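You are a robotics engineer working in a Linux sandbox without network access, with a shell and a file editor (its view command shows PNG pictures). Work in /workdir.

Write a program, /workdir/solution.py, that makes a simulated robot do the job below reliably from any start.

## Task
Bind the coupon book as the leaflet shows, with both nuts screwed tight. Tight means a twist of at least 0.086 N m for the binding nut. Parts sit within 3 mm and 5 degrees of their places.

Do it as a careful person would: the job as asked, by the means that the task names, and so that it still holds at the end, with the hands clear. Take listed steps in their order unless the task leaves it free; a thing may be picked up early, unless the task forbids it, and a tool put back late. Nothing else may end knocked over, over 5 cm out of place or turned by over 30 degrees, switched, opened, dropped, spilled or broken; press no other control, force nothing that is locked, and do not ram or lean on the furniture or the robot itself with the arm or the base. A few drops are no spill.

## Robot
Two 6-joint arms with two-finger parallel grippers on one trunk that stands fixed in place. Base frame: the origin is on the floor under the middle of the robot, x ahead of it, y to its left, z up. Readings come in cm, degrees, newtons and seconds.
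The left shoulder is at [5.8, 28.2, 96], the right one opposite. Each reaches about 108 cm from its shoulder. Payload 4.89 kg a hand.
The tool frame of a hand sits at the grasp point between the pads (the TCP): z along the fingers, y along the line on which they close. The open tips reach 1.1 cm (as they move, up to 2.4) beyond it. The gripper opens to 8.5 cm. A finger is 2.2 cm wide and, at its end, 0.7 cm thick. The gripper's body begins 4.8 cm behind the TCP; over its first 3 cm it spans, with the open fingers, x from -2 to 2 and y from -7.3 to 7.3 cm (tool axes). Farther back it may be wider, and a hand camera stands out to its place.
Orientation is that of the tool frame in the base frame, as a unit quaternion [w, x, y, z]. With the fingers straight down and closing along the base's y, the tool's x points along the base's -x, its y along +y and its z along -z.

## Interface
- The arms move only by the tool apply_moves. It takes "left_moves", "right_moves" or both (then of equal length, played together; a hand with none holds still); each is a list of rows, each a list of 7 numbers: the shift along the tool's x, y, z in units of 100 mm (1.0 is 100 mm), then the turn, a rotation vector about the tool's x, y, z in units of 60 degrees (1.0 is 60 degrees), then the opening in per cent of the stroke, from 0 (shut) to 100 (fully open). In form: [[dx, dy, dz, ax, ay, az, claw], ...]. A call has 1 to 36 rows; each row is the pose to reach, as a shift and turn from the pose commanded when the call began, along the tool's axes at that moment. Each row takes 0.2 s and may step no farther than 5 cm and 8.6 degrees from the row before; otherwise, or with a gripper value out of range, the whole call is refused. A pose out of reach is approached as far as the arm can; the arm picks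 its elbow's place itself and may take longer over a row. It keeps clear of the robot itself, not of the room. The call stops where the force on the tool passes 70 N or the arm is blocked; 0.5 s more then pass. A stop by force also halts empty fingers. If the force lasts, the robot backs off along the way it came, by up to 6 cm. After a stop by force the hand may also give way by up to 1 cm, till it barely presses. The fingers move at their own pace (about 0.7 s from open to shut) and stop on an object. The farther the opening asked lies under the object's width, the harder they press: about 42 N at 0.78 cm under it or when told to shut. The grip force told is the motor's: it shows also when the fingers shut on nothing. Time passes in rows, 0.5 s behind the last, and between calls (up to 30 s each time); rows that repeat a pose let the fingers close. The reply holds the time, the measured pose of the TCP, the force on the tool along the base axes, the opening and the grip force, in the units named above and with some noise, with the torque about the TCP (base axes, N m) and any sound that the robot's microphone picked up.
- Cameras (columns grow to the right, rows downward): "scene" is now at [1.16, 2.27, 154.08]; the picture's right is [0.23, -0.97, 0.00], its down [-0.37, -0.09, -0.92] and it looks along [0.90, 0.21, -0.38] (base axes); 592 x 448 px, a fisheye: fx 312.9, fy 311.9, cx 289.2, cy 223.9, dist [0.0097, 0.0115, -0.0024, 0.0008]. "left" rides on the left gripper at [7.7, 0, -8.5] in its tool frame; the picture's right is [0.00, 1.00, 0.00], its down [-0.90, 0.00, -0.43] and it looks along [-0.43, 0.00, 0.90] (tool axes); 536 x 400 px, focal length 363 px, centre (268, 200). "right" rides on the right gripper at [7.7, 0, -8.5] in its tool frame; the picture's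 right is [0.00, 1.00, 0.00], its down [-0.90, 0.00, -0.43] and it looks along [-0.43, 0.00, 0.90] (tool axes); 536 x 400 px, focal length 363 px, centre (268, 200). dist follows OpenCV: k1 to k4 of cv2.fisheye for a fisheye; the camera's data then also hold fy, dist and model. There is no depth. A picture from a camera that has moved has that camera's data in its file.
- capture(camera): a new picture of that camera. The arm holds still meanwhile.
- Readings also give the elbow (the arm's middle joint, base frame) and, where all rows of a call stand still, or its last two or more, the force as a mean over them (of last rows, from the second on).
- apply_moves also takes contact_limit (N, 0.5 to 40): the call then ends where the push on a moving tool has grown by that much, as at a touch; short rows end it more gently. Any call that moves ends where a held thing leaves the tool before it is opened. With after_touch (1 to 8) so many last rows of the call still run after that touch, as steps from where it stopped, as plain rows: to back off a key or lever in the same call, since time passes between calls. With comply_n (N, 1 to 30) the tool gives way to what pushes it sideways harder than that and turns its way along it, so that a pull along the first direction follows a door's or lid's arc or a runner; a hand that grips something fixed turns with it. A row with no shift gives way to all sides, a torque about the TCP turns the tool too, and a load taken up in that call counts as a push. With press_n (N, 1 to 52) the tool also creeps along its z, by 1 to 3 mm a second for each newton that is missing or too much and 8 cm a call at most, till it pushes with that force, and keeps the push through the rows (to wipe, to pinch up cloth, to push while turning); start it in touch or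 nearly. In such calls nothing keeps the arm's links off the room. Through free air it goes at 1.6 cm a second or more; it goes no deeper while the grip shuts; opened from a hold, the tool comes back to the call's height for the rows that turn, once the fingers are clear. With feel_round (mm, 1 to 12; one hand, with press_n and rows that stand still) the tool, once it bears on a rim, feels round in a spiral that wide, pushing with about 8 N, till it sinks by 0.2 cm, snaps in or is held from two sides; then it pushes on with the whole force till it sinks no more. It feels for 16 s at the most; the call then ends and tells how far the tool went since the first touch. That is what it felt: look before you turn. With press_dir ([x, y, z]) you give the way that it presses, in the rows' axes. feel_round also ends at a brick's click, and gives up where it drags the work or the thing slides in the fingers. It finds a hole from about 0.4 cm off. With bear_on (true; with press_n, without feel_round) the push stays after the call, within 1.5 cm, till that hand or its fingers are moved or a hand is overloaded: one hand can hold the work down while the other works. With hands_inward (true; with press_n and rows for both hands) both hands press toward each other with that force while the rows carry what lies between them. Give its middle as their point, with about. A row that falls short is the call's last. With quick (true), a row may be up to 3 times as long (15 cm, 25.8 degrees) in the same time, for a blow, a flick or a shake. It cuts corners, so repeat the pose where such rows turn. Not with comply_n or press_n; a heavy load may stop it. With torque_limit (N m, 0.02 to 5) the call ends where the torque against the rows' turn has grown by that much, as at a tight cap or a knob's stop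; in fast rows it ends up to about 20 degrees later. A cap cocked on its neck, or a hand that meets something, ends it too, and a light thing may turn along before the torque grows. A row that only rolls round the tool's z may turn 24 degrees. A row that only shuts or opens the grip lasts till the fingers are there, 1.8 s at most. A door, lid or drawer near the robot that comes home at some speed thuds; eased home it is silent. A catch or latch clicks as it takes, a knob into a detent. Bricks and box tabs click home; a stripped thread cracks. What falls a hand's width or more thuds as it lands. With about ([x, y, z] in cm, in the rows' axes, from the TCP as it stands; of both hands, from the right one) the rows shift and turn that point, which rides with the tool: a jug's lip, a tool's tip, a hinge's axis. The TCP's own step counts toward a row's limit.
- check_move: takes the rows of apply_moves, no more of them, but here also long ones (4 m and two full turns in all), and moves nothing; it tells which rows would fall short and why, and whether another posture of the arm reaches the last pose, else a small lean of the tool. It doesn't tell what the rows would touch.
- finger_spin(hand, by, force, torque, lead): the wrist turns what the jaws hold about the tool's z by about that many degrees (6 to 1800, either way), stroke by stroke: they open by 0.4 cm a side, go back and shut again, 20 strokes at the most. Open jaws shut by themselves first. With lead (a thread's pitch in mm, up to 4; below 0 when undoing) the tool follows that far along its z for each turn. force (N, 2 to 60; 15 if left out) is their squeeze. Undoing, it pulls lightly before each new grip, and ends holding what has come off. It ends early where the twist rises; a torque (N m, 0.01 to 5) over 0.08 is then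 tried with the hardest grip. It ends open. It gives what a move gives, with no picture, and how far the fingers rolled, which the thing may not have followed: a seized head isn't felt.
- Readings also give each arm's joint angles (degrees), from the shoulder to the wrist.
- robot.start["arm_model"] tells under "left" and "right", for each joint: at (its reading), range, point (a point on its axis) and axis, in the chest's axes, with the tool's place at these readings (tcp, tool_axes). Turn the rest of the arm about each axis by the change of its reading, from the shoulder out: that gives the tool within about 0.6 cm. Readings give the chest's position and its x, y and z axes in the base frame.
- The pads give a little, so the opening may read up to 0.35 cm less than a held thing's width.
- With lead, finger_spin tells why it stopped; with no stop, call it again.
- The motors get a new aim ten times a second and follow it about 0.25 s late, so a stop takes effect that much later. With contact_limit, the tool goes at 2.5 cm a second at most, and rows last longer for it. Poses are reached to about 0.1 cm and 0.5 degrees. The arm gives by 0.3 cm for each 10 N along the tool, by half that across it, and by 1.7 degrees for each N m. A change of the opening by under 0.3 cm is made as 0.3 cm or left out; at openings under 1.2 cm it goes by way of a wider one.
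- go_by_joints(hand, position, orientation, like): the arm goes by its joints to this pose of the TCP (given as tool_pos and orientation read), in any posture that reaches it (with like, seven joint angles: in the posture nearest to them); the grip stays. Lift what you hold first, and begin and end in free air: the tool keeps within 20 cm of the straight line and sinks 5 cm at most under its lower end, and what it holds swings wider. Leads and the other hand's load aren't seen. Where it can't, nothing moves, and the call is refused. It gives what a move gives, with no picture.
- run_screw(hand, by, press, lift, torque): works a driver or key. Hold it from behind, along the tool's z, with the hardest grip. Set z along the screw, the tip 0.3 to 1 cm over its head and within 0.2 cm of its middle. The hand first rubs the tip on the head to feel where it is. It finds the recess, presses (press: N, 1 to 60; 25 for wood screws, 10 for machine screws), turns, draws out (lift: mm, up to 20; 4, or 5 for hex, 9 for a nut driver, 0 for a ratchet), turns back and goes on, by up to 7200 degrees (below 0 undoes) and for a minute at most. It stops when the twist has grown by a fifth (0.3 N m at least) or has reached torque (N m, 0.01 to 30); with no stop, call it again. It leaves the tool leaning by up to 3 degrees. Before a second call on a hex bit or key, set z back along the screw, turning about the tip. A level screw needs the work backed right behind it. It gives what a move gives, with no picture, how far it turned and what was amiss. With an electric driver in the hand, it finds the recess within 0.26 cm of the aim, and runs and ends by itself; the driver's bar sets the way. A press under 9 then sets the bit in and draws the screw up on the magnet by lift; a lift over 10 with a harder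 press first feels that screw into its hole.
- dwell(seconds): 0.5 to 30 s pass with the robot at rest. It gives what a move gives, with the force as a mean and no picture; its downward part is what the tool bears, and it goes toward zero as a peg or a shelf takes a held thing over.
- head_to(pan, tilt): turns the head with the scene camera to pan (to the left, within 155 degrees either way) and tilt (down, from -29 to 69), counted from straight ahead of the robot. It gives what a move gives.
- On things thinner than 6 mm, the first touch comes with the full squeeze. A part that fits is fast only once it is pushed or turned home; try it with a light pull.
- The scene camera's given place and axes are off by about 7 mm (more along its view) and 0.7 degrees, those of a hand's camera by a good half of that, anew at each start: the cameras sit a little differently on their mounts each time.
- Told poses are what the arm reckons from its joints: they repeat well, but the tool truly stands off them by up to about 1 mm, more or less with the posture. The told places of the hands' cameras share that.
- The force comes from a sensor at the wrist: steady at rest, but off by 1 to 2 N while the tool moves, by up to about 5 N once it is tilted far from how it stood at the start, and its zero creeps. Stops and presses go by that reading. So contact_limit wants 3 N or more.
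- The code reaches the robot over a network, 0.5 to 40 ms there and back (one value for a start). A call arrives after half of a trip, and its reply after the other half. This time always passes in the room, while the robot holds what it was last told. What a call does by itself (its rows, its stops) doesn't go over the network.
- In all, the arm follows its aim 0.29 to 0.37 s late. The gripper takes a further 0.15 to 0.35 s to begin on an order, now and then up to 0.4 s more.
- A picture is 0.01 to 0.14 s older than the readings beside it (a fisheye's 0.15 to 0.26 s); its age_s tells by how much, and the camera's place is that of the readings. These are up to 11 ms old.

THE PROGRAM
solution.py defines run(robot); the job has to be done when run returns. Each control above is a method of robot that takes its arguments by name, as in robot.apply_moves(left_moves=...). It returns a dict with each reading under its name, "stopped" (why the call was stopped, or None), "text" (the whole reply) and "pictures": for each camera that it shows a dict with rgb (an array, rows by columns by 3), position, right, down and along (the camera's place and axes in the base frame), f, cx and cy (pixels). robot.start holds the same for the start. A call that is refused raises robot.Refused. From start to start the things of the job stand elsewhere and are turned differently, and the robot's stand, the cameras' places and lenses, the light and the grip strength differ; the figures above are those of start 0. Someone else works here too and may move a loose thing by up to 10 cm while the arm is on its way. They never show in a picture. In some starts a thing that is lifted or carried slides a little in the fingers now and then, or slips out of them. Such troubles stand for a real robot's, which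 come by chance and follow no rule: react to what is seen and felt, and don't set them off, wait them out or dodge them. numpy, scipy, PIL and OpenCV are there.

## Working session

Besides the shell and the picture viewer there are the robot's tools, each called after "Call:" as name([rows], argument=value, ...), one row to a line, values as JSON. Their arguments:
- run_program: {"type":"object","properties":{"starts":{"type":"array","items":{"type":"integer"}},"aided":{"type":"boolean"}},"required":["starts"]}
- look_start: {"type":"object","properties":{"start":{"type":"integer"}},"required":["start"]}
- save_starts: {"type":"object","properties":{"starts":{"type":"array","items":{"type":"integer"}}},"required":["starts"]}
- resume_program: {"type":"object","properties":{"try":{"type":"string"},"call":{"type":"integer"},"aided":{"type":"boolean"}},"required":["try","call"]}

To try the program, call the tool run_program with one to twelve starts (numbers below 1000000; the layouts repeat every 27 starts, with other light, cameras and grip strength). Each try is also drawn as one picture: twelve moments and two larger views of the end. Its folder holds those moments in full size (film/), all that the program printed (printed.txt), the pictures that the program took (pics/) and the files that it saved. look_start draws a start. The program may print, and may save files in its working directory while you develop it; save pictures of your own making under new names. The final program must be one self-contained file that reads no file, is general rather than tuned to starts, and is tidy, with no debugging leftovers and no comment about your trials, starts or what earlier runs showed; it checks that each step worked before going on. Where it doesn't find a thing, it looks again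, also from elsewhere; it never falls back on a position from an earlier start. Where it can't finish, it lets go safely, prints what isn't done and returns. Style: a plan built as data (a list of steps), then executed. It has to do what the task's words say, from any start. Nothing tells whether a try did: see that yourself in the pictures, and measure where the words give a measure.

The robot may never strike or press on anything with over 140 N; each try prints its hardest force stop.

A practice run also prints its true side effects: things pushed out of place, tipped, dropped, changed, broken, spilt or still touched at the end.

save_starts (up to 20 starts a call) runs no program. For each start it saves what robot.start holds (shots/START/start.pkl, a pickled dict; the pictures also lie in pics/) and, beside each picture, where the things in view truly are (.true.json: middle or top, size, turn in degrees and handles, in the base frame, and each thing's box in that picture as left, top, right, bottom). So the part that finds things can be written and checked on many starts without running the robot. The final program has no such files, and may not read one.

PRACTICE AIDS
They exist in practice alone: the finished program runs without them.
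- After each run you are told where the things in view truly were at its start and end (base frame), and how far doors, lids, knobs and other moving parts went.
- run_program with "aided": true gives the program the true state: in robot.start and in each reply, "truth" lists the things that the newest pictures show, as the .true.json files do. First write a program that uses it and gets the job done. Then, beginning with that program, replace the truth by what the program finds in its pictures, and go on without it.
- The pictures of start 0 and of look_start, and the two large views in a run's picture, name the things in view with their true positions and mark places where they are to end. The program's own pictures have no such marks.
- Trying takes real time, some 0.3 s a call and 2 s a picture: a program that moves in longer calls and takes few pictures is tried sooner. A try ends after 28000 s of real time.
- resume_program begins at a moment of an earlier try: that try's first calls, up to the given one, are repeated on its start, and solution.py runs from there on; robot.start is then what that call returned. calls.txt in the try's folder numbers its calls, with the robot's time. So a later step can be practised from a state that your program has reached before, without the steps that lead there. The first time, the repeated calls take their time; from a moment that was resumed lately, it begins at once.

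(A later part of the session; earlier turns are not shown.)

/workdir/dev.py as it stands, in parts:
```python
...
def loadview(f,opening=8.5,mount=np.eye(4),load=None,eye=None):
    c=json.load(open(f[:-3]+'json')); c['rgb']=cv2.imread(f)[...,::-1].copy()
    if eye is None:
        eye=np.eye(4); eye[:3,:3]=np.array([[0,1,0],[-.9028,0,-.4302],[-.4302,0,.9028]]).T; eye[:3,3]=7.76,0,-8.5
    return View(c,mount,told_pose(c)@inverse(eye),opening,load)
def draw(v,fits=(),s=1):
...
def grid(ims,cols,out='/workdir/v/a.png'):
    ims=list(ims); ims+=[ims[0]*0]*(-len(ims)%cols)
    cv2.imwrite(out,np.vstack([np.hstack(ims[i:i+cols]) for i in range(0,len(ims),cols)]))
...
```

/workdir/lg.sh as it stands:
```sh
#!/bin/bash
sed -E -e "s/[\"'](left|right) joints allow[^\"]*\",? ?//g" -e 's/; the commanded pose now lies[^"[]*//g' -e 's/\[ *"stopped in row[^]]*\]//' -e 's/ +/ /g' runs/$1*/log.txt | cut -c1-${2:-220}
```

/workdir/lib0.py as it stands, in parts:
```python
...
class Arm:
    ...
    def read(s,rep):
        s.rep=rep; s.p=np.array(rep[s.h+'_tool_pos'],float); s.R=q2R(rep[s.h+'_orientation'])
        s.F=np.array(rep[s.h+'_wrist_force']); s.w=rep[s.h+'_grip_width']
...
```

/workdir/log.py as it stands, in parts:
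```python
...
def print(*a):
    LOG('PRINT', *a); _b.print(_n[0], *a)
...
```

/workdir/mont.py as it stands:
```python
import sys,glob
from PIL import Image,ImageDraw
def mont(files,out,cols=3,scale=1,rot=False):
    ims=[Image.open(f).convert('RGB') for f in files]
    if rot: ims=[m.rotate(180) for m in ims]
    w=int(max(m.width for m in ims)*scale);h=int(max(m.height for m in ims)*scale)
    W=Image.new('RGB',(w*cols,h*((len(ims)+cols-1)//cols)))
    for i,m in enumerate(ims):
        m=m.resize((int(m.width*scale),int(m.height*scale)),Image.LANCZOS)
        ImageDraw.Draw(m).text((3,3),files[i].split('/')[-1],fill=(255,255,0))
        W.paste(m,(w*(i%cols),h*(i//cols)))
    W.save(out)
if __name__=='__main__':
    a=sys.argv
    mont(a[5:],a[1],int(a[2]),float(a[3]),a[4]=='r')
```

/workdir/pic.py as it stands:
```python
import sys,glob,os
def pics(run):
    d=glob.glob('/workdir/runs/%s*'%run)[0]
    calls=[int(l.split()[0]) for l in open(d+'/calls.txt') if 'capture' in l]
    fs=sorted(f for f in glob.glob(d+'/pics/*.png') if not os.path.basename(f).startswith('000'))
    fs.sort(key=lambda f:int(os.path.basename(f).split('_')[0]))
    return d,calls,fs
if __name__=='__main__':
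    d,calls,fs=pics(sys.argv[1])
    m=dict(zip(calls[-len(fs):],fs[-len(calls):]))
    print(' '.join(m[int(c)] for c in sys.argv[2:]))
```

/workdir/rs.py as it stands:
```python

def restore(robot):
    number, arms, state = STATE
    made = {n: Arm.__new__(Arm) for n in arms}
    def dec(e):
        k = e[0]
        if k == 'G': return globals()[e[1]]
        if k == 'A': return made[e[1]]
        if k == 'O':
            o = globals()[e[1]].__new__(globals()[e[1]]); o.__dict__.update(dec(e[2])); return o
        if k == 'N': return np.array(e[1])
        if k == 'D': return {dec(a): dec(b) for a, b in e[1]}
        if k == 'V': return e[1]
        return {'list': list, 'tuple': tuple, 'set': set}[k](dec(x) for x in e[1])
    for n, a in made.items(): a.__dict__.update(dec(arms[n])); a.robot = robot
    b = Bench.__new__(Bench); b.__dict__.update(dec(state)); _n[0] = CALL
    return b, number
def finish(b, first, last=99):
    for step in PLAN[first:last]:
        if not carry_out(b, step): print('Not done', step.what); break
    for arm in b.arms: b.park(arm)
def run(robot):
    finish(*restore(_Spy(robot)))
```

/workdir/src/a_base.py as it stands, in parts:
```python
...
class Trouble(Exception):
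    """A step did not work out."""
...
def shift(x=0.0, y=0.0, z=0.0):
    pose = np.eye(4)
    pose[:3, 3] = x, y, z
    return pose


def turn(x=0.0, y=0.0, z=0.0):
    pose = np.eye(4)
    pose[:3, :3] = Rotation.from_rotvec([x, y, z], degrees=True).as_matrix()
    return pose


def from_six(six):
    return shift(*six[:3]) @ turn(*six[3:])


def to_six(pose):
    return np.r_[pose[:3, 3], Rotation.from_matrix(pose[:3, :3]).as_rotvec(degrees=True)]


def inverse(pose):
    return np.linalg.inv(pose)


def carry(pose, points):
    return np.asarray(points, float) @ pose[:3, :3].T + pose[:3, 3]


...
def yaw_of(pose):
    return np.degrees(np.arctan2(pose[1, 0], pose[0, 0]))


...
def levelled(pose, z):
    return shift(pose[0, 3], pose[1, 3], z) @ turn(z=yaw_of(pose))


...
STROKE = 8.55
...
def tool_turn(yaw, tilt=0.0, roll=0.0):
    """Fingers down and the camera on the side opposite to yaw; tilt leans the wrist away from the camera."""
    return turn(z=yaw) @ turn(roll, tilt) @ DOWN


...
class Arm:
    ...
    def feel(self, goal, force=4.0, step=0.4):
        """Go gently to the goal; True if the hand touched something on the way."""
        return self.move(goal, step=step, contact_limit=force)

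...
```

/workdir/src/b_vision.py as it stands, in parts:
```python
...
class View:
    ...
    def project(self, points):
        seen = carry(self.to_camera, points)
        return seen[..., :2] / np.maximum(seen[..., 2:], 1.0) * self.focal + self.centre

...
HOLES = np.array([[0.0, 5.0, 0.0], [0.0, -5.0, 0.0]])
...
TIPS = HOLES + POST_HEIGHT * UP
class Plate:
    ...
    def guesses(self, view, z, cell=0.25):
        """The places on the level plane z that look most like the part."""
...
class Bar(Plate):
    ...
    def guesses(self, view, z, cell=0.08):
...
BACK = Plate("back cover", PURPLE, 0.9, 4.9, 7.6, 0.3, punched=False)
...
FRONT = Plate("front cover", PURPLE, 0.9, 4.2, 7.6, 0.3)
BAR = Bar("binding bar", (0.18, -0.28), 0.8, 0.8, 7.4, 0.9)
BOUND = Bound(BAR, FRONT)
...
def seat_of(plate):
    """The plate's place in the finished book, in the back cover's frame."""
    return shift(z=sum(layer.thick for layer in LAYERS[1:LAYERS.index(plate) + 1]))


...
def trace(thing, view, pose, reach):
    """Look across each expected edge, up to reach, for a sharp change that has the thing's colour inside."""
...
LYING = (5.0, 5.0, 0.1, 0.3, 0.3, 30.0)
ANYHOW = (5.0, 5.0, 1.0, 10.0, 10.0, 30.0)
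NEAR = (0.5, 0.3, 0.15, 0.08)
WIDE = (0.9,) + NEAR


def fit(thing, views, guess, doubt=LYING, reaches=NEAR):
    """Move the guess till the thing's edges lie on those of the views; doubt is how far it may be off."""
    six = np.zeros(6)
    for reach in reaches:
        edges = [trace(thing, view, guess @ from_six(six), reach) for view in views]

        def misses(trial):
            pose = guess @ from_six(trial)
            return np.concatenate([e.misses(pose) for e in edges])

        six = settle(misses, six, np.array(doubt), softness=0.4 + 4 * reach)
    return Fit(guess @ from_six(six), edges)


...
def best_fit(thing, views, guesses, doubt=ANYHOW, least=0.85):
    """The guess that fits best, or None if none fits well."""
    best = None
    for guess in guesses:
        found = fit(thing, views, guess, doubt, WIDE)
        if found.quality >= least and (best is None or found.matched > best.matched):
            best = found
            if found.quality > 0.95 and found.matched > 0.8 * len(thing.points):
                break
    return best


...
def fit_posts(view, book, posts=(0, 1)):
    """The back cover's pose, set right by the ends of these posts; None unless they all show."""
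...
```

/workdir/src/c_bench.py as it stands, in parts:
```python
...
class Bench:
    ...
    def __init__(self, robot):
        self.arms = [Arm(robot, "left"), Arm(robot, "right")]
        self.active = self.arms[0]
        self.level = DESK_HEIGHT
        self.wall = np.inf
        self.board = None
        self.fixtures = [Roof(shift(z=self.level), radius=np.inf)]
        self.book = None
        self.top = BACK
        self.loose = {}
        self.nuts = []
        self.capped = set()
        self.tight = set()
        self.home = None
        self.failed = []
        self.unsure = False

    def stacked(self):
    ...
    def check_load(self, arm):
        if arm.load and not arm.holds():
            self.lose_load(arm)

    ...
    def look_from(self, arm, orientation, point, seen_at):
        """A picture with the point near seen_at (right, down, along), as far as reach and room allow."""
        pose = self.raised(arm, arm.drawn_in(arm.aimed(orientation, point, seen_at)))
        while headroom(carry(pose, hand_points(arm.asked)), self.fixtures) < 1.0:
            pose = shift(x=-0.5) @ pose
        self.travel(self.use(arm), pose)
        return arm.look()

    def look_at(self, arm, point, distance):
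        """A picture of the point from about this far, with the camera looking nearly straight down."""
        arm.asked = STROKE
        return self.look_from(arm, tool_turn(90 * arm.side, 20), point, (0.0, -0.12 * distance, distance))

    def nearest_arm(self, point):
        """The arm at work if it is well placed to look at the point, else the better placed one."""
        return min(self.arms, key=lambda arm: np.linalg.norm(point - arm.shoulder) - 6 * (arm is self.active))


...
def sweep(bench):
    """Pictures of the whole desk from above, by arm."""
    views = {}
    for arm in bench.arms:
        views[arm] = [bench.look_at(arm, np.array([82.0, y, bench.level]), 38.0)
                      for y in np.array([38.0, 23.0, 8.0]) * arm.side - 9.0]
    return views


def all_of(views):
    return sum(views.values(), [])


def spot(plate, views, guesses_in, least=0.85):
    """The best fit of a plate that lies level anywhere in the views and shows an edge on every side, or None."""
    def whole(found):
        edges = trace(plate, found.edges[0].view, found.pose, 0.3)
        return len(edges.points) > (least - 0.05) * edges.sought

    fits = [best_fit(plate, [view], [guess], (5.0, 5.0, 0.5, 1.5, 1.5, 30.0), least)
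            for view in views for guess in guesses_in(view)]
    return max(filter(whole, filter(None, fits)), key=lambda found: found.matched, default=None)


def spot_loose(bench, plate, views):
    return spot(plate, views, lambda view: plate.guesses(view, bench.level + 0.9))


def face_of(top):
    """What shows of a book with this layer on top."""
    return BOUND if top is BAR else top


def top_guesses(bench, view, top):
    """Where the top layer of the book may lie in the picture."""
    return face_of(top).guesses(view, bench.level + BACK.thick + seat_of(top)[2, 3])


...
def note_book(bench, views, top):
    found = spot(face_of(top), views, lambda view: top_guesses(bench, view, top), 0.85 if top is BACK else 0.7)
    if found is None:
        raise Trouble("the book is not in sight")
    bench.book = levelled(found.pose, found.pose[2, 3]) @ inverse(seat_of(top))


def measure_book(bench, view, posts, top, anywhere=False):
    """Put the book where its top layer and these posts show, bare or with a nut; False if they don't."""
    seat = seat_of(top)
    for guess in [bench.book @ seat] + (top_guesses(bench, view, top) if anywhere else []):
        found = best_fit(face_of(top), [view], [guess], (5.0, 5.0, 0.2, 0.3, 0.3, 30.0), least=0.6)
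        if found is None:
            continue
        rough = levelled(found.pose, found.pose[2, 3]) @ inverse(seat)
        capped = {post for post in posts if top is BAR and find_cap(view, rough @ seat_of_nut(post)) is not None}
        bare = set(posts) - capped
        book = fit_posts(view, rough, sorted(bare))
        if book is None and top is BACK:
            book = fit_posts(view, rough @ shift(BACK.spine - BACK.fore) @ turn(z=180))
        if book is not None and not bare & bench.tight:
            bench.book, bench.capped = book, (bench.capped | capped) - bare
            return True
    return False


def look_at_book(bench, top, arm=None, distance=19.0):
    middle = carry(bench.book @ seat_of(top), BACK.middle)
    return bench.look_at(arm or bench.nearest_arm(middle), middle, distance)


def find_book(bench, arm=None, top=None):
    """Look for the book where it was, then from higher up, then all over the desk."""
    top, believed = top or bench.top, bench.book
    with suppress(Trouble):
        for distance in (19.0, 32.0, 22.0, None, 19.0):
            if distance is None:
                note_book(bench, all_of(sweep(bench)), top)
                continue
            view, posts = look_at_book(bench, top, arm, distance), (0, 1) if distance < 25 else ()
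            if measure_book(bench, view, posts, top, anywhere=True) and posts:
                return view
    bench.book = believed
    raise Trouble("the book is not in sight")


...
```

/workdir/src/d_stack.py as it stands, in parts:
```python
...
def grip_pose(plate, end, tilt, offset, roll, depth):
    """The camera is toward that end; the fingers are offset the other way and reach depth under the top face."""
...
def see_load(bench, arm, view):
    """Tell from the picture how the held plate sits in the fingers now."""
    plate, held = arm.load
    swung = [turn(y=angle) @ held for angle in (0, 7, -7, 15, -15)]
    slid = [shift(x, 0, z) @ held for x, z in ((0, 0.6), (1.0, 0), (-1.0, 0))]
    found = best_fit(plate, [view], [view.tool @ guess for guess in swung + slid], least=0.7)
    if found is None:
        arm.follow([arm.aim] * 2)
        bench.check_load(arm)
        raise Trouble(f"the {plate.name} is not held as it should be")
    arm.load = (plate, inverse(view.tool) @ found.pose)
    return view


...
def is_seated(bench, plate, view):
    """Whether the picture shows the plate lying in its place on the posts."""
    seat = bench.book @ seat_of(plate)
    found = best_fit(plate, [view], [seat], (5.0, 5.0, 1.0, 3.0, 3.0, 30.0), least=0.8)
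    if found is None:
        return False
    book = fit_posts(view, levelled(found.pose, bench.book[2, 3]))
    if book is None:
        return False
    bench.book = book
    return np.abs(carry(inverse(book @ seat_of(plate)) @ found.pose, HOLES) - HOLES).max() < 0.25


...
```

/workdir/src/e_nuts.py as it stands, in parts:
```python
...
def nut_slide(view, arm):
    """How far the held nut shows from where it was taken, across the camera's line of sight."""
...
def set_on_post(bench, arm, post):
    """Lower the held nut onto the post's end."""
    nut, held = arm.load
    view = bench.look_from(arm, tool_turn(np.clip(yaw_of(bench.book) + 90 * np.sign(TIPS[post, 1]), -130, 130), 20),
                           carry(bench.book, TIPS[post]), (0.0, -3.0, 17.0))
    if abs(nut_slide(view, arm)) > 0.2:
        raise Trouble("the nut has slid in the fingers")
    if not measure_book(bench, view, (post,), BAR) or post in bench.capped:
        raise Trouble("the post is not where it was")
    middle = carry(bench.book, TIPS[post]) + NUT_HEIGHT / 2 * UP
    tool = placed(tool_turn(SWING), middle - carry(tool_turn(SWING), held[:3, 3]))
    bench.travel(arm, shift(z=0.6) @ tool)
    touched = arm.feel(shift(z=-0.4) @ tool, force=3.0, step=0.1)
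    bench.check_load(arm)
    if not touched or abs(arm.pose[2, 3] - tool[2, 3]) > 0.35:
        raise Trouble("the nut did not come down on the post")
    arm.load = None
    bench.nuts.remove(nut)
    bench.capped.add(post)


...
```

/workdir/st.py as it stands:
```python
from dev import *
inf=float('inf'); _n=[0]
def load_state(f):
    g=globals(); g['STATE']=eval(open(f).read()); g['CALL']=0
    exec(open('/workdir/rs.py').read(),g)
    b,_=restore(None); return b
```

```bash
cd /workdir && cat > t7.py <<'EOF'
from st import *
import re, pic
def runinfo(run):
    d,calls,fs=pic.pics(run); m=dict(zip(calls[-len(fs):],fs[-len(calls):]))
    states=sorted(int(f.split('_')[-1][:-4]) for f in glob.glob(d+'/state_*.txt'))
    return d,m,states,open(d+'/log.txt').read().split('\n')
def vec(s): return np.array([float(x) for x in s.split()])
def view_at(b,m,call,opening=8.5,load=None):
    arm=[a for a in b.arms if a.name in m[call].split('/')[-1]][0]
    return loadview(m[call],opening,arm.mount,load,arm.eye),arm
if __name__=='__main__':
  for run in sys.argv[1:]:
    d,m,states,log=runinfo(run)
    b=load_state(d+'/state_%d.txt'%states[1])
    for l in log:
        r=re.match(r'(\d+) is_seated (binding bar) (\w+) \[(.*)\]',l)
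        if not r: continue
        call=int(r[1]); v,arm=view_at(b,m,call); book=from_six(vec(r[4]))
        seat=book@seat_of(BAR)
        f=best_fit(BAR,[v],[seat],(5,5,1,3,3,30),least=0.5)
        g=best_fit(BOUND,[v],[seat],(5,5,.2,.3,.3,30),least=0.3)
        h=best_fit(FRONT,[v],[book@seat_of(FRONT)],(5,5,.2,.3,.3,30),least=0.3)
        print(run,call,r[3],*( (round(f.quality,2),(carry(inverse(seat)@f.pose,HOLES)-HOLES).ravel()) if f else ('none',)),'bound',*((round(g.quality,2),to_six(inverse(seat)@g.pose)[[0,1,2,5]]) if g else ()))
EOF
python3 t7.py $(ls runs | grep ^025)
```

```text
025_start104 173 True 0.94 [ 0.07 -0.   -0.1   0.07 -0.   -0.02] bound 0.92 [ 0.06  0.02 -0.04 -0.05]
025_start107 175 True 0.97 [ 0.04  0.03 -0.07  0.02  0.03  0.07] bound 0.94 [ 0.04 -0.01 -0.02 -0.03]
025_start81 173 True 0.99 [ 0.01 -0.01 -0.05  0.01 -0.01 -0.02] bound 0.88 [-0.01 -0.02 -0.04  0.1 ]
025_start82 186 False none bound 0.67 [-0.01  0.   -0.08  0.12]
025_start82 188 False none bound 0.63 [ 0.01 -0.02 -0.14  0.04]
025_start82 212 True 0.99 [ 0.01 -0.02 -0.02  0.05 -0.02 -0.04] bound 0.97 [ 0.03 -0.01 -0.01  0.07]
025_start84 179 False 0.94 [-0.    0.01  0.35  0.01  0.01  0.23] bound 0.87 [ 0.02 -0.03  0.03 -0.13]
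025_start84 184 True 0.98 [ 0.05 -0.03 -0.04  0.01 -0.03  0.09] bound 0.84 [ 0.02 -0.03  0.02 -0.25]
025_start86 175 True 0.97 [-0.   -0.04  0.   -0.05 -0.04 -0.07] bound 0.94 [-0.04 -0.01  0.01 -0.15]
025_start87 175 False 0.92 [-0.    0.06  0.34 -0.03  0.06  0.17] bound 0.96 [ 0.01 -0.02 -0.01 -0.04]
025_start87 180 False 0.99 [ 0.04  0.03 -0.03 -0.02  0.03  0.07] bound 0.95 [ 0.01 -0.02 -0.   -0.1 ]
025_start87 202 False 0.93 [0.02 0.06 0.26 0.   0.06 0.12] bound 0.96 [ 0.01 -0.01 -0.03  0.03]
025_start87 225 True 0.97 [-0.06  0.03  0.01 -0.06  0.03 -0.  ] bound 0.7 [-0.02 -0.01 -0.1   0.11]
025_start88 172 False none bound 0.63 [-0.04  0.04 -0.12 -0.11]
025_start88 174 False none bound 0.69 [-0.06  0.06 -0.06 -0.03]
025_start88 193 False none bound 0.63 [-0.06  0.04 -0.03 -0.08]
025_start88 195 False none bound 0.59 [-0.07  0.19 -0.06 -0.03]
025_start88 214 False none bound 0.65 [-0.05  0.08 -0.08 -0.06]
025_start88 216 False none bound 0.67 [-0.06  0.07 -0.08 -0.04]
025_start88 253 False none bound 0.66 [-0.06  0.05 -0.11  0.07]
025_start88 255 False none bound 0.63 [-0.05  0.05 -0.12  0.05]
025_start88 275 True 0.99 [ 0.04 -0.03 -0.    0.02 -0.03  0.03] bound 0.78 [-0.01  0.19  0.38 -0.19]
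025_start90 171 True 1.0 [ 0.01  0.02 -0.05 -0.02  0.02 -0.02] bound 0.92 [ 0.   -0.04 -0.01 -0.29]
025_start91 169 True 1.0 [ 0.01  0.01 -0.08  0.01  0.01 -0.  ] bound 0.99 [ 0.01 -0.01 -0.05 -0.03]
025_start96 169 True 0.98 [ 0.06 -0.06 -0.01  0.02 -0.06  0.02] bound 0.98 [ 0.03 -0.03 -0.   -0.13]
025_start97 179 True 1.0 [-0.01  0.02 -0.04  0.02  0.02 -0.07] bound 0.97 [ 0.    0.05 -0.06 -0.02]
```

```bash
cd /workdir && grep -h cpu runs/025*/log.txt | tr '\n' ' '; cat > t8.py <<'EOF'
from t7 import *
ims=[]
for run,call,th in (('025_start84',179,BAR),('025_start87',175,BAR),('025_start88',275,BOUND),('025_start87',225,BOUND)):
    d,m,states,log=runinfo(run); b=load_state(d+'/state_%d.txt'%states[1])
    l=[x for x in log if x.startswith('%d is_seated'%call)][0]
    book=from_six(vec(re.search(r'\[(.*)\]',l)[1])); v,arm=view_at(b,m,call); seat=book@seat_of(BAR)
    doubt=(5,5,1,3,3,30) if th is BAR else (5,5,.2,.3,.3,30)
    for reaches in (WIDE,NEAR,NEAR[1:],NEAR[2:]):
        f=fit(th,[v],seat,doubt,reaches); print(run,call,reaches,round(f.quality,2),f.matched,to_six(inverse(seat)@f.pose))
    f=fit(th,[v],seat,doubt,WIDE)
    c=v.project(carry(seat,(-1,0,0))).astype(int)*3
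    im=draw(v,[f],3); im=np.pad(im,((200,200),(200,200),(0,0))); ims.append(im[c[1]+200-480:c[1]+200+480,c[0]+200-190:c[0]+200+190])
grid(ims,4)
EOF
python3 t8.py
```

```text
456 cpu 35.376847407 456 cpu 35.448217139 488 cpu 58.169254044 439 cpu 37.946118096 396 cpu 34.704824676 446 cpu 35.106459091 458 cpu 40.397433439 503 cpu 61.73791009 427 cpu 34.911694138 393 cpu 34.188295113 622 cpu 34.797452061 425 cpu 34.563340323 025_start84 179 (0.9, 0.5, 0.3, 0.15, 0.08) 0.94 88 [ 0.    0.01  0.29  0.71 -3.05  0.02]
025_start84 179 (0.5, 0.3, 0.15, 0.08) 0.98 96 [ 0.03 -0.02  0.03 -0.71 -3.51 -0.1 ]
025_start84 179 (0.3, 0.15, 0.08) 0.98 96 [ 0.03 -0.02  0.03 -0.73 -3.43 -0.11]
025_start84 179 (0.15, 0.08) 0.98 61 [ 0.06 -0.02 -0.   -0.66 -0.64 -0.13]
025_start87 175 (0.9, 0.5, 0.3, 0.15, 0.08) 0.92 90 [-0.01  0.06  0.26  0.97 -2.88 -0.15]
025_start87 175 (0.5, 0.3, 0.15, 0.08) 0.99 97 [ 0.01  0.03 -0.   -0.39 -3.34 -0.28]
025_start87 175 (0.3, 0.15, 0.08) 0.98 96 [ 0.01  0.02 -0.01 -0.24 -3.41 -0.26]
025_start87 175 (0.15, 0.08) 0.95 63 [ 0.03  0.02 -0.03 -0.06 -2.07 -0.22]
025_start88 275 (0.9, 0.5, 0.3, 0.15, 0.08) 0.78 76 [-0.01  0.19  0.38 -0.05 -0.05 -0.19]
025_start88 275 (0.5, 0.3, 0.15, 0.08) 0.77 78 [-0.01 -0.01  0.13 -0.01  0.42 -0.04]
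025_start88 275 (0.3, 0.15, 0.08) 0.77 78 [-0.01 -0.01  0.12 -0.01  0.42 -0.03]
025_start88 275 (0.15, 0.08) 0.76 77 [-0.01 -0.01  0.12 -0.01  0.42 -0.04]
025_start87 225 (0.9, 0.5, 0.3, 0.15, 0.08) 0.7 71 [-0.02 -0.01 -0.1  -0.06 -0.51  0.11]
025_start87 225 (0.5, 0.3, 0.15, 0.08) 0.7 71 [-0.02 -0.01 -0.1  -0.06 -0.51  0.11]
025_start87 225 (0.3, 0.15, 0.08) 0.68 69 [-0.02 -0.01 -0.1  -0.1  -0.49  0.08]
025_start87 225 (0.15, 0.08) 0.74 75 [-0.02 -0.01 -0.1  -0.08 -0.53  0.12]
```

View /workdir/v/a.png

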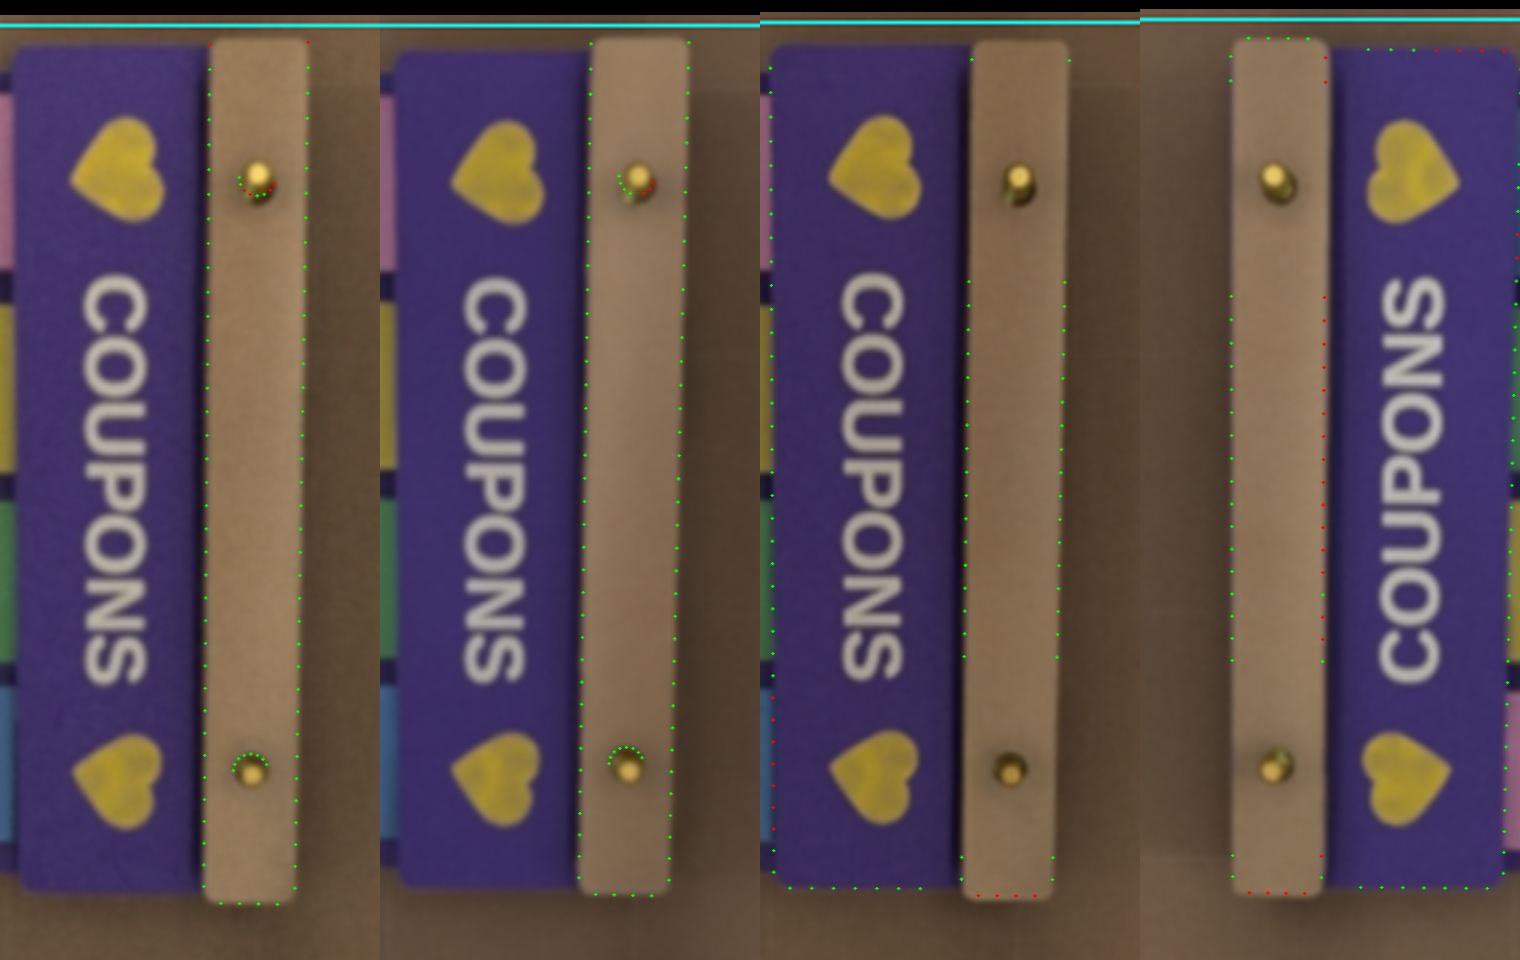

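```bash
cd /workdir && grep capture runs/025_start88/calls.txt | awk '$1>154 && $1<243 {printf "%s ", $1}'; echo; python3 mont.py v/a.png 3 0.9 n $(python3 pic.py 025_start88 $(grep capture runs/025_start88/calls.txt | awk '$1>154 && $1<168 {printf "%s ", $1}') 232 235 240)
```

```text
156 158 160 163 165 167 172 174 177 179 181 184 186 188 193 195 198 200 202 205 207 209 214 216 219 221 223 226 228 230 232 235 240 
```

View /workdir/v/a.png

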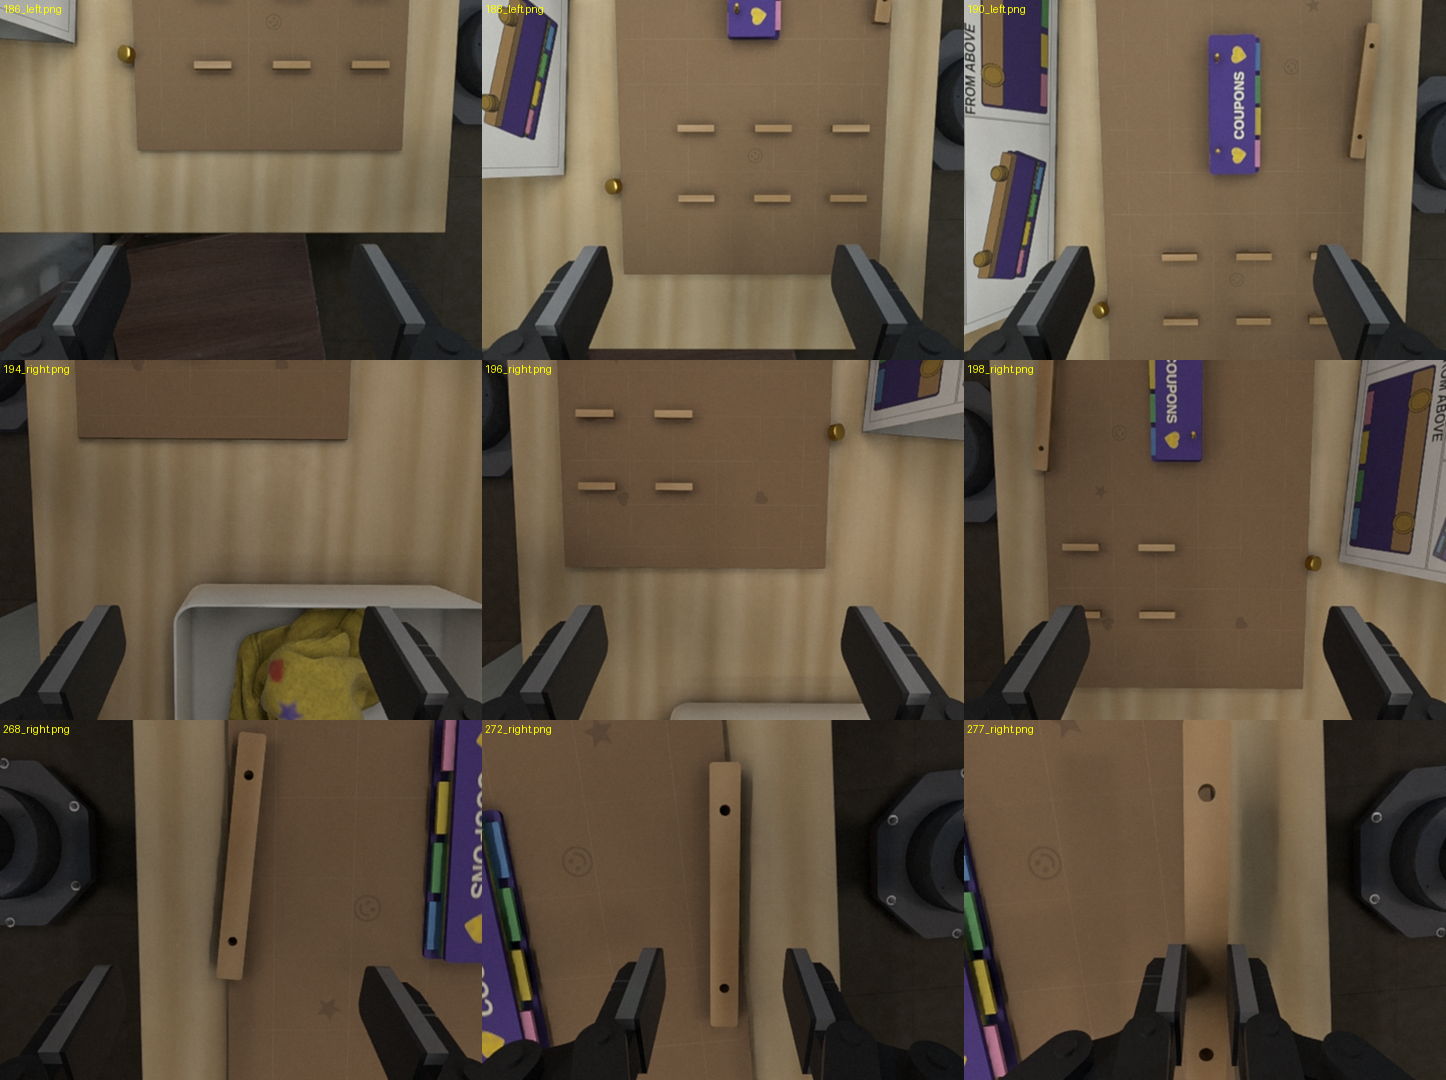

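```bash
cd /workdir && cat > t9.py <<'EOF'
from t7 import *
run='025_start88'; d,m,states,log=runinfo(run); b=load_state(d+'/state_%d.txt'%states[1])
for call in (160,181,202,223):
    v,arm=view_at(b,m,call)
    gs=BAR.guesses(v,b.level+0.9); print(call,len(gs))
    for g in gs:
        for reaches in (WIDE,NEAR,NEAR[1:]):
            f=fit(BAR,[v],g,(5,5,.5,1.5,1.5,30),reaches); e=trace(BAR,v,f.pose,.3); print('  ',to_six(g),reaches[0],round(f.quality,2),f.matched,to_six(f.pose),len(e.points),e.sought)
held=lambda x,y,z,s6: None
for run,call,prev in (('025_start88',240,None),('025_start82',173,171),('025_start87',163,160),('025_start87',165,163)):
    d,m,states,log=runinfo(run); b=load_state(d+'/state_%d.txt'%states[1])
    v,arm=view_at(b,m,call,1.6)
    if prev:
        pv,_=view_at(b,m,prev,1.6); l=[x for x in log if x.startswith('%d see_load'%prev)][0]
        h=inverse(pv.tool)@from_six(vec(re.findall(r'\[(.*?)\]',l)[1]))
    else:
        h=inverse(grip_pose(BAR,-1,15,1.8,0,0.78)[0])
    v,arm=view_at(b,m,call,1.6,(BAR,h))
    print(run,call,to_six(v.tool@h))
    for name,g in [('held',h)]+[('sw',turn(y=a)@h) for a in (7,-7)]+[('sl',shift(x,0,z)@h) for x,z in ((0,.6),(1,0),(-1,0))]:
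        for reaches in (WIDE,NEAR,NEAR[1:]) if name=='held' else (WIDE,):
            f=fit(BAR,[v],v.tool@g,ANYHOW,reaches); print('  ',name,reaches[0],round(f.quality,2),f.matched,f.edges[0].sought,to_six(f.pose))
EOF
python3 t9.py
```

```text
160 1
   [63.99 -6.3  75.42  0.    0.   -5.5 ] 0.9 0.77 47 [63.97 -6.29 75.51  0.27  0.12 -5.43] 111 114
   [63.99 -6.3  75.42  0.    0.   -5.5 ] 0.5 0.8 49 [63.98 -6.29 75.52  0.3   0.02 -5.39] 111 114
   [63.99 -6.3  75.42  0.    0.   -5.5 ] 0.3 0.77 47 [63.97 -6.29 75.51  0.21  0.04 -5.47] 111 114
181 1
   [64.   -6.33 75.42  0.    0.   -5.56] 0.9 0.8 49 [63.97 -6.31 75.55  0.55  0.67 -5.58] 111 114
   [64.   -6.33 75.42  0.    0.   -5.56] 0.5 0.8 49 [63.97 -6.31 75.55  0.55  0.6  -5.54] 110 114
   [64.   -6.33 75.42  0.    0.   -5.56] 0.3 0.79 48 [63.97 -6.31 75.55  0.54  0.55 -5.53] 111 114
202 1
   [64.01 -6.33 75.42  0.    0.   -5.41] 0.9 0.77 47 [64.   -6.31 75.56  0.43  0.2  -5.46] 106 114
   [64.01 -6.33 75.42  0.    0.   -5.41] 0.5 0.75 46 [64.   -6.31 75.56  0.44  0.21 -5.45] 106 114
   [64.01 -6.33 75.42  0.    0.   -5.41] 0.3 0.75 46 [64.   -6.31 75.56  0.46  0.21 -5.47] 106 114
223 1
   [64.01 -6.3  75.42  0.    0.   -5.43] 0.9 0.85 52 [64.01 -6.28 75.54  0.24  0.14 -5.27] 111 114
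   [64.01 -6.3  75.42  0.    0.   -5.43] 0.5 0.85 52 [64.01 -6.28 75.54  0.24  0.14 -5.26] 111 114
   [64.01 -6.3  75.42  0.    0.   -5.43] 0.3 0.85 52 [64.01 -6.28 75.53  0.26  0.11 -5.27] 111 114
025_start88 240 [64.02 -6.21 79.95 -0.03  0.37 -5.58]
   held 0.9 0.09 6 65 [63.56 -6.07 79.88  0.38  0.02 -4.84]
   held 0.5 0.34 18 53 [63.76 -6.48 80.07  3.51  0.36 -8.38]
   held 0.3 0.81 47 58 [64.03 -6.22 79.94 -0.23  1.43 -5.4 ]
   sw 0.9 0.57 23 40 [ 63.46 -11.1   81.97  10.42   0.76  -4.67]
   sw 0.9 0.57 23 38 [63.67 -8.58 82.38 14.47 -1.21 -4.62]
   sl 0.9 0.45 18 36 [ 63.2  -14.11  81.2    7.16   0.46  -5.05]
   sl 0.9 0.17 7 27 [ 63.44 -11.12  81.51  16.53  -0.51  -5.18]
   sl 0.9 0.09 6 64 [63.56 -5.22 79.7   0.14  0.36 -2.76]
025_start82 173 [  80.68  -19.76   77.7    -0.81    0.42 -179.93]
   held 0.9 0.7 28 36 [  80.64  -19.4    78.68  -13.01    7.42 -178.6 ]
   held 0.5 0.93 57 61 [  80.68  -19.72   77.71   -0.16   -0.98 -179.95]
   held 0.3 0.97 59 61 [  80.69  -19.76   77.71   -0.99    0.1  -179.94]
   sw 0.9 0.2 8 15 [  80.74  -26.44   77.1    -0.6    10.57 -179.21]
   sw 0.9 0.97 59 61 [  80.69  -19.75   77.71   -0.89    0.06 -179.94]
   sl 0.9 0.8 41 51 [ 80.69 -16.79  77.94  11.74   2.11 179.48]
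   sl 0.9 0.72 29 39 [ 80.68 -22.41  77.89   1.36   0.98 179.98]
   sl 0.9 0.64 35 55 [ 80.68 -20.66  77.86   0.6    0.88 179.99]
025_start87 163 [85.76  0.12 78.52  0.05 -0.17 -0.06]
   held 0.9 0.53 21 31 [85.77 -2.58 78.5   2.63 -1.38  0.59]
   held 0.5 0.98 40 41 [85.77  0.14 78.48 -0.73 -2.31 -0.15]
   held 0.3 0.97 39 40 [85.77  0.13 78.49 -0.54 -3.03 -0.1 ]
   sw 0.9 0.82 33 40 [85.77  0.26 78.57 -2.16  1.76 -0.57]
   sw 0.9 0.8 36 45 [85.77  0.15 78.52 -0.39  0.53 -0.1 ]
   sl 0.9 0.79 38 48 [85.71  4.3  78.73 -0.06 -3.29  0.01]
   sl 0.9 0.57 23 40 [85.71  1.08 78.78  0.01 -0.17  0.01]
   sl 0.9 0.5 20 30 [85.84 -2.55 78.24  2.94 -1.4   0.66]
025_start87 165 [85.78  0.09 78.77  0.09  0.03 -0.03]
   held 0.9 0.97 58 60 [85.87  0.12 78.37  1.37 -8.66 -0.34]
   held 0.5 0.76 31 41 [85.75  0.13 78.82 -4.34 -2.91 -1.77]
   held 0.3 0.98 59 60 [85.87  0.12 78.37  1.4  -8.66 -0.33]
   sw 0.9 0.93 56 60 [85.86  0.11 78.38  1.69 -7.97 -0.29]
   sw 0.9 0.78 31 40 [85.68  0.4  79.11  3.91 -0.1   0.58]
   sl 0.9 0.97 58 60 [85.87  0.12 78.37  1.36 -8.85 -0.34]
   sl 0.9 0.72 29 40 [85.68  0.37 79.1   4.22 -1.2   0.61]
   sl 0.9 0.97 58 60 [85.87  0.12 78.37  1.36 -8.8  -0.34]
```

```bash
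cd /workdir && grep -h "choose_post\|set_on_post" runs/025_start8[467]/log.txt runs/022*/log.txt | cut -c1-60 | tr '\n' ';' ; python3 - <<'EOF'
import re
def sub(f,a,b,n=1):
    s=open(f).read(); assert s.count(a)>=1,(f,a); open(f,'w').write(s.replace(a,b) if n==0 else s.replace(a,b,n))
B='src/b_vision.py'; C='src/c_bench.py'; D='src/d_stack.py'; E='src/e_nuts.py'
sub(B,'''NEAR = (0.5, 0.3, 0.15, 0.08)
WIDE = (0.9,) + NEAR
''','''CLOSE = (0.3, 0.15, 0.08)
WIDE = (0.9, 0.5) + CLOSE
''')
sub(B,'def fit(thing, views, guess, doubt=LYING, reaches=NEAR):','def fit(thing, views, guess, doubt, reaches):')
sub(B,'''    best = None
    for guess in guesses:
        found = fit(thing, views, guess, doubt, WIDE)
        if found.quality >= least and (best is None or found.matched > best.matched):
            best = found
            if found.quality > 0.95 and found.matched > 0.8 * len(thing.points):
                break
    return best
''','''    fits = []
    for guess, reaches in product(guesses, (CLOSE, WIDE)):
        found = fit(thing, views, guess, doubt, reaches)
        if found.quality >= least:
            fits.append(found)
            if found.quality > 0.95 and (guess is guesses[0] or found.matched > 0.8 * len(thing.points)):
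                break
    return max(fits, key=lambda found: found.matched * found.quality, default=None)
''')
sub(C,'''        self.failed = []
''','''        self.failed = []
        self.sweeps = 0
''')
sub(C,'''    def look_at(self, arm, point, distance):
        """A picture of the point from about this far, with the camera looking nearly straight down."""
        arm.asked = STROKE
        return self.look_from(arm, tool_turn(90 * arm.side, 20), point, (0.0, -0.12 * distance, distance))''','''    def look_at(self, arm, point, distance):
        """A picture of the point from about this far, with the camera looking nearly straight down."""
        arm.asked = STROKE
        return self.look_from(arm, tool_turn(90 * arm.side, 20), point, (0.0, -0.1 * distance, distance))''')
sub(C,'''    """Pictures of the whole desk from above, by arm."""
    views = {}
    for arm in bench.arms:
        views[arm] = [bench.look_at(arm, np.array([82.0, y, bench.level]), 38.0)
                      for y in np.array([38.0, 23.0, 8.0]) * arm.side - 9.0]
    return views
''','''    """Pictures of the whole desk from above, by arm; each sweep is made from other places than the last."""
    x, y = ((82.0, -9.0), (75.0, -4.0), (86.0, -14.0))[bench.sweeps % 3]
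    bench.sweeps += 1
    return {arm: [bench.look_at(arm, np.array([x, y + aside * arm.side, bench.level]), 38.0) for aside in (38, 23, 8)]
            for arm in bench.arms}
''')
sub(C,'''    return spot(plate, views, lambda view: plate.guesses(view, bench.level + 0.9))''','''    return spot(plate, views, lambda view: plate.guesses(view, bench.level + 0.9), 0.7 if plate is BAR else 0.85)''')
sub(C,'def spot(plate, views, guesses_in, least=0.85):','def spot(plate, views, guesses_in, least):')
sub(C,'''    bench.book = levelled(found.pose, found.pose[2, 3]) @ inverse(seat_of(top))
''','''    bench.book = levelled(found.pose, bench.level + BACK.thick)
''')
sub(C,'''    seat = seat_of(top)
    for guess in [bench.book @ seat] + (top_guesses(bench, view, top) if anywhere else []):
        found = best_fit(face_of(top), [view], [guess], (5.0, 5.0, 0.2, 0.3, 0.3, 30.0), least=0.6)
''','''    seat = seat_of(top)
    believed = levelled(bench.book, bench.level + BACK.thick) @ seat
    doubt = (5.0, 5.0, 0.003, 0.03, 0.03, 30.0) if top is BAR else (5.0, 5.0, 0.2, 0.3, 0.3, 30.0)
    for guess in [believed] + (top_guesses(bench, view, top) if anywhere else []):
        found = best_fit(face_of(top), [view], [guess], doubt, least=0.6)
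''')
sub(C,'''            book = fit_posts(view, rough @ shift(BACK.spine - BACK.fore) @ turn(z=180))
''','''            book = fit_posts(view, rough @ shift(BACK.spine - BACK.fore) @ turn(z=180))
        if book is None and top is BAR and len(posts) == 2 and found.quality > 0.7:
            book = rough
''')
sub(C,'''def look_at_book(bench, top, arm=None, distance=19.0):
    middle = carry(bench.book @ seat_of(top), BACK.middle)
    return bench.look_at(arm or bench.nearest_arm(middle), middle, distance)
''','''def look_at_book(bench, top, arm=None, distance=20.5, nearer=0.0):
    middle = carry(bench.book @ seat_of(top), BACK.middle) - [nearer, 0.0, 0.0]
    return bench.look_at(arm or bench.nearest_arm(middle), middle, distance)
''')
sub(C,'''    """Look for the book where it was, then from higher up, then all over the desk."""
    top, believed = top or bench.top, bench.book
    with suppress(Trouble):
        for distance in (19.0, 32.0, 22.0, None, 19.0):
            if distance is None:
                note_book(bench, all_of(sweep(bench)), top)
                continue
            view, posts = look_at_book(bench, top, arm, distance), (0, 1) if distance < 25 else ()
''','''    """Look for the book where it was, then from higher up, from in front, and all over the desk."""
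    top, believed = top or bench.top, bench.book
    with suppress(Trouble):
        for distance, nearer in ((20.5, 0), (32.0, 0), (21.5, 0), (21.5, 4), (None, 0), (20.5, 0), (20.5, 4)):
            if distance is None:
                note_book(bench, all_of(sweep(bench)), top)
                continue
            view, posts = look_at_book(bench, top, arm, distance, nearer), (0, 1) if distance < 25 else ()
''')
sub(D,'''for x, z in ((0, 0.6), (1.0, 0), (-1.0, 0))]''','''for x, z in ((0, 0.6), (0.5, 0), (-0.5, 0), (1.0, 0), (-1.0, 0))]''')
sub(D,'''    return np.abs(carry(inverse(book @ seat_of(plate)) @ found.pose, HOLES) - HOLES).max() < 0.25''','''    off = carry(inverse(book @ seat_of(plate)) @ found.pose, HOLES) - HOLES
    return (np.abs(off) < (0.25, 0.25, 0.35)).all()''')
sub(E,'''    view = bench.look_from(arm, tool_turn(np.clip(yaw_of(bench.book) + 90 * np.sign(TIPS[post, 1]), -130, 130), 20),
                           carry(bench.book, TIPS[post]), (0.0, -3.0, 17.0))
    if abs(nut_slide(view, arm)) > 0.2:
        raise Trouble("the nut has slid in the fingers")
    if not measure_book(bench, view, (post,), BAR) or post in bench.capped:
        raise Trouble("the post is not where it was")
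''','''    facing = tool_turn(np.clip(yaw_of(bench.book) + 90 * np.sign(TIPS[post, 1]), -130, 130), 20)
    for aside in (0.0, 2.5 * np.sign(facing[0, 1])):
        view = bench.look_from(arm, facing, carry(bench.book, TIPS[post]), (aside, -3.0, 17.0))
        well_held = abs(nut_slide(view, arm)) < 0.2
        if well_held and measure_book(bench, view, (post,), BAR) and post not in bench.capped:
            break
    else:
        raise Trouble("the post is not where it was" if well_held else "the nut has slid in the fingers")
''')
sub(E,'''    touched = arm.feel(shift(z=-0.4) @ tool, force=3.0, step=0.1)
    bench.check_load(arm)
    if not touched or abs(arm.pose[2, 3] - tool[2, 3]) > 0.35:
''','''    touched = arm.feel(shift(z=-0.9) @ tool, force=3.0, step=0.1)
    bench.check_load(arm)
    if not touched or arm.pose[2, 3] > tool[2, 3] + 0.45:
''')
EOF
grep -n "NEAR\|LYING" src/*.py; cat t6.py
```

```text
184 choose_post 0 left;202 set_on_post [-0.01 -0.03  2.76] 33.7;288 choose_post 1 right;307 set_on_post [ 0.06 -0.06  2.87] 34.3;187 choose_post 0 left;223 set_on_post [ 0.02 -0.01  2.72] 31.7;312 choose_post 1 right;350 set_on_post [-0.02 -0.02  3.05] 31.8;225 choose_post 0 left;242 set_on_post [ 0.03 -0.03  3.07] 31.8;331 choose_post 1 right;369 set_on_post [ 0.05 -0.07  2.92] 31.7;220 choose_post 0 left;260 set_on_post [-0.01  0.1   2.78] 37.5;343 choose_post 1 right;362 set_on_post [-0.02 -0.01  2.9 ] 36.9;248 choose_post 1 right;285 set_on_post [ 0.02 -0.03  2.89] 42.3;367 choose_post 0 left;423 set_on_post [-0.1   0.06  3.04] 42.4;177 choose_post 1 right;195 set_on_post [ 0.05 -0.08  2.8 ] 27.6;317 choose_post 0 right;353 set_on_post [-0.01  0.03  2.86] 18.4;297 choose_post 1 right;315 set_on_post [ 0.01 -0.03  2.87] 17.4;src/b_vision.py:79:        return cv2.remap(image.astype(np.float32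), pixels, None, cv2.INTER_LINEAR), low
src/b_vision.py:278:LYING = (5.0, 5.0, 0.1, 0.3, 0.3, 30.0)
src/c_bench.py:241:    board = max((fit(BOARD, views, shift(*guess[:2], bench.level), LYING, (reach,) + WIDE)
from dev import *
import pic,sys,re
for run in sys.argv[1:]:
    d,calls,fs=pic.pics(run); m=dict(zip(calls,fs)); s=int(d.split('start')[1])
    mo={'left':np.eye(4),'right':np.eye(4)}
    for l in open(d+'/log.txt'):
        if ' calibrate ' in l: mo[l.split()[2]]=from_six([float(x) for x in l[l.index('[')+1:l.index(']')].split()])
    class B: pass
    b=B(); b.level=74.5; b.top=BACK; b.loose={}; b.stacked=lambda:[BACK]
    views=[loadview(m[c],8.5,mo['left' if 'left' in m[c] else 'right']) for c in calls[:6]]
    t=time.time(); note_book(b,views,BACK); note_plates(b,views); mid=carry(b.book,BACK.middle); note_fixtures(b,views,mid); b1=b.board
    note_fixtures(b,views,mid+[6,7,0])
    print(run,mid,[p.name[:3] for p in b.loose],to_six(b1)[:3],to_six(b.board)[:3],round(b.wall,1),'%.1f'%(time.time()-t))
```

```bash
cd /workdir && ./lg.sh 025_start96 200 | awk '$1>=203 && $1<=270' | cut -c1-140; cat runs/025_start96/calls.txt | sed -n 260,268p
```

```text
203 nut_slide -0.041528195405122835
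203 find_cap None
203 measure_book True [ 85.76 -14.86 74.81 0. -0. -0.51] set()
205 reply apply_moves 356.4 stopped in row 10 (right hand): the force on the tool changed by as much as was asked; the commanded pose now []
205 set_on_post [0.03 0.02 2.87] 20.7
207 roll 230.0 False [85.85 -9.87 79.97] -115 [2.2 0.2 6.1] 0.01
212 grip_anew [85.8 -9.86 77.71] [85.74 -9.82 80.16] 1.8 0.005
214 roll 230.0 False [85.81 -9.89 79.96] -115 [-1.3 -1.9 7.3] 0.02
219 grip_anew [85.8 -9.86 77.66] [85.82 -9.87 80.12] 1.8 0.005
221 roll 230.0 False [85.88 -9.83 80.07] -115 [-0.7 0.6 7.5] 0.02
226 grip_anew [85.8 -9.86 77.61] [85.8 -9.9 80.14] 1.76 0.005
228 roll 230.0 False [85.88 -9.85 80.05] -115 [-0.2 -1.6 6.3] 0.02
233 grip_anew [85.8 -9.86 77.56] [85.81 -9.85 80.09] 1.8 0.01
235 roll 230.0 False [85.85 -9.84 80.04] -115 [2.1 0. 6.1] 0.01
240 grip_anew [85.8 -9.86 77.51] [85.72 -9.86 80.06] 1.8 0.005
242 roll 230.0 False [85.8 -9.88 79.99] -115 [-1.6 -1. 7.2] 0.0
247 grip_anew [85.8 -9.86 77.46] [85.76 -9.84 80. ] 1.8 0.0
249 roll 230.0 False [85.79 -9.88 79.95] -115 [-1.1 -0.6 6.7] 0.01
254 grip_anew [85.8 -9.86 77.41] [85.81 -9.85 79.96] 1.8 0.01
256 roll 230.0 False [85.84 -9.86 79.91] -115 [-1.1 -0.2 7.1] 0.03
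261 grip_anew [85.8 -9.86 77.35] [85.84 -9.86 79.88] 1.8 0.015
263 reply apply_moves 499.0 stopped in row 18 (right hand): the torque grew by the amount asked; the commanded pose is now the measured on [
263 roll 230.0 True [85.88 -9.82 79.86] -74 [-0.1 0. 0.3] -0.07
267 reply apply_moves 508.4 stopped in row 13 (right hand): the force on the tool changed by as much as was asked; the commanded pose now []
267 touch [85.8 -9.86 76.81] [85.79 -9.81 76.82] [-0.6 0.1 -0.4]
270 grip_anew [85.8 -9.86 77.17] [85.87 -9.89 79.61] 1.88 0.01
260 491.0 s apply_moves
261 493.0 s apply_moves
262 494.4 s apply_moves
263 499.0 s apply_moves
264 500.8 s apply_moves
265 501.8 s apply_moves
266 505.2 s apply_moves
267 508.4 s apply_moves
268 509.3 s apply_moves
```

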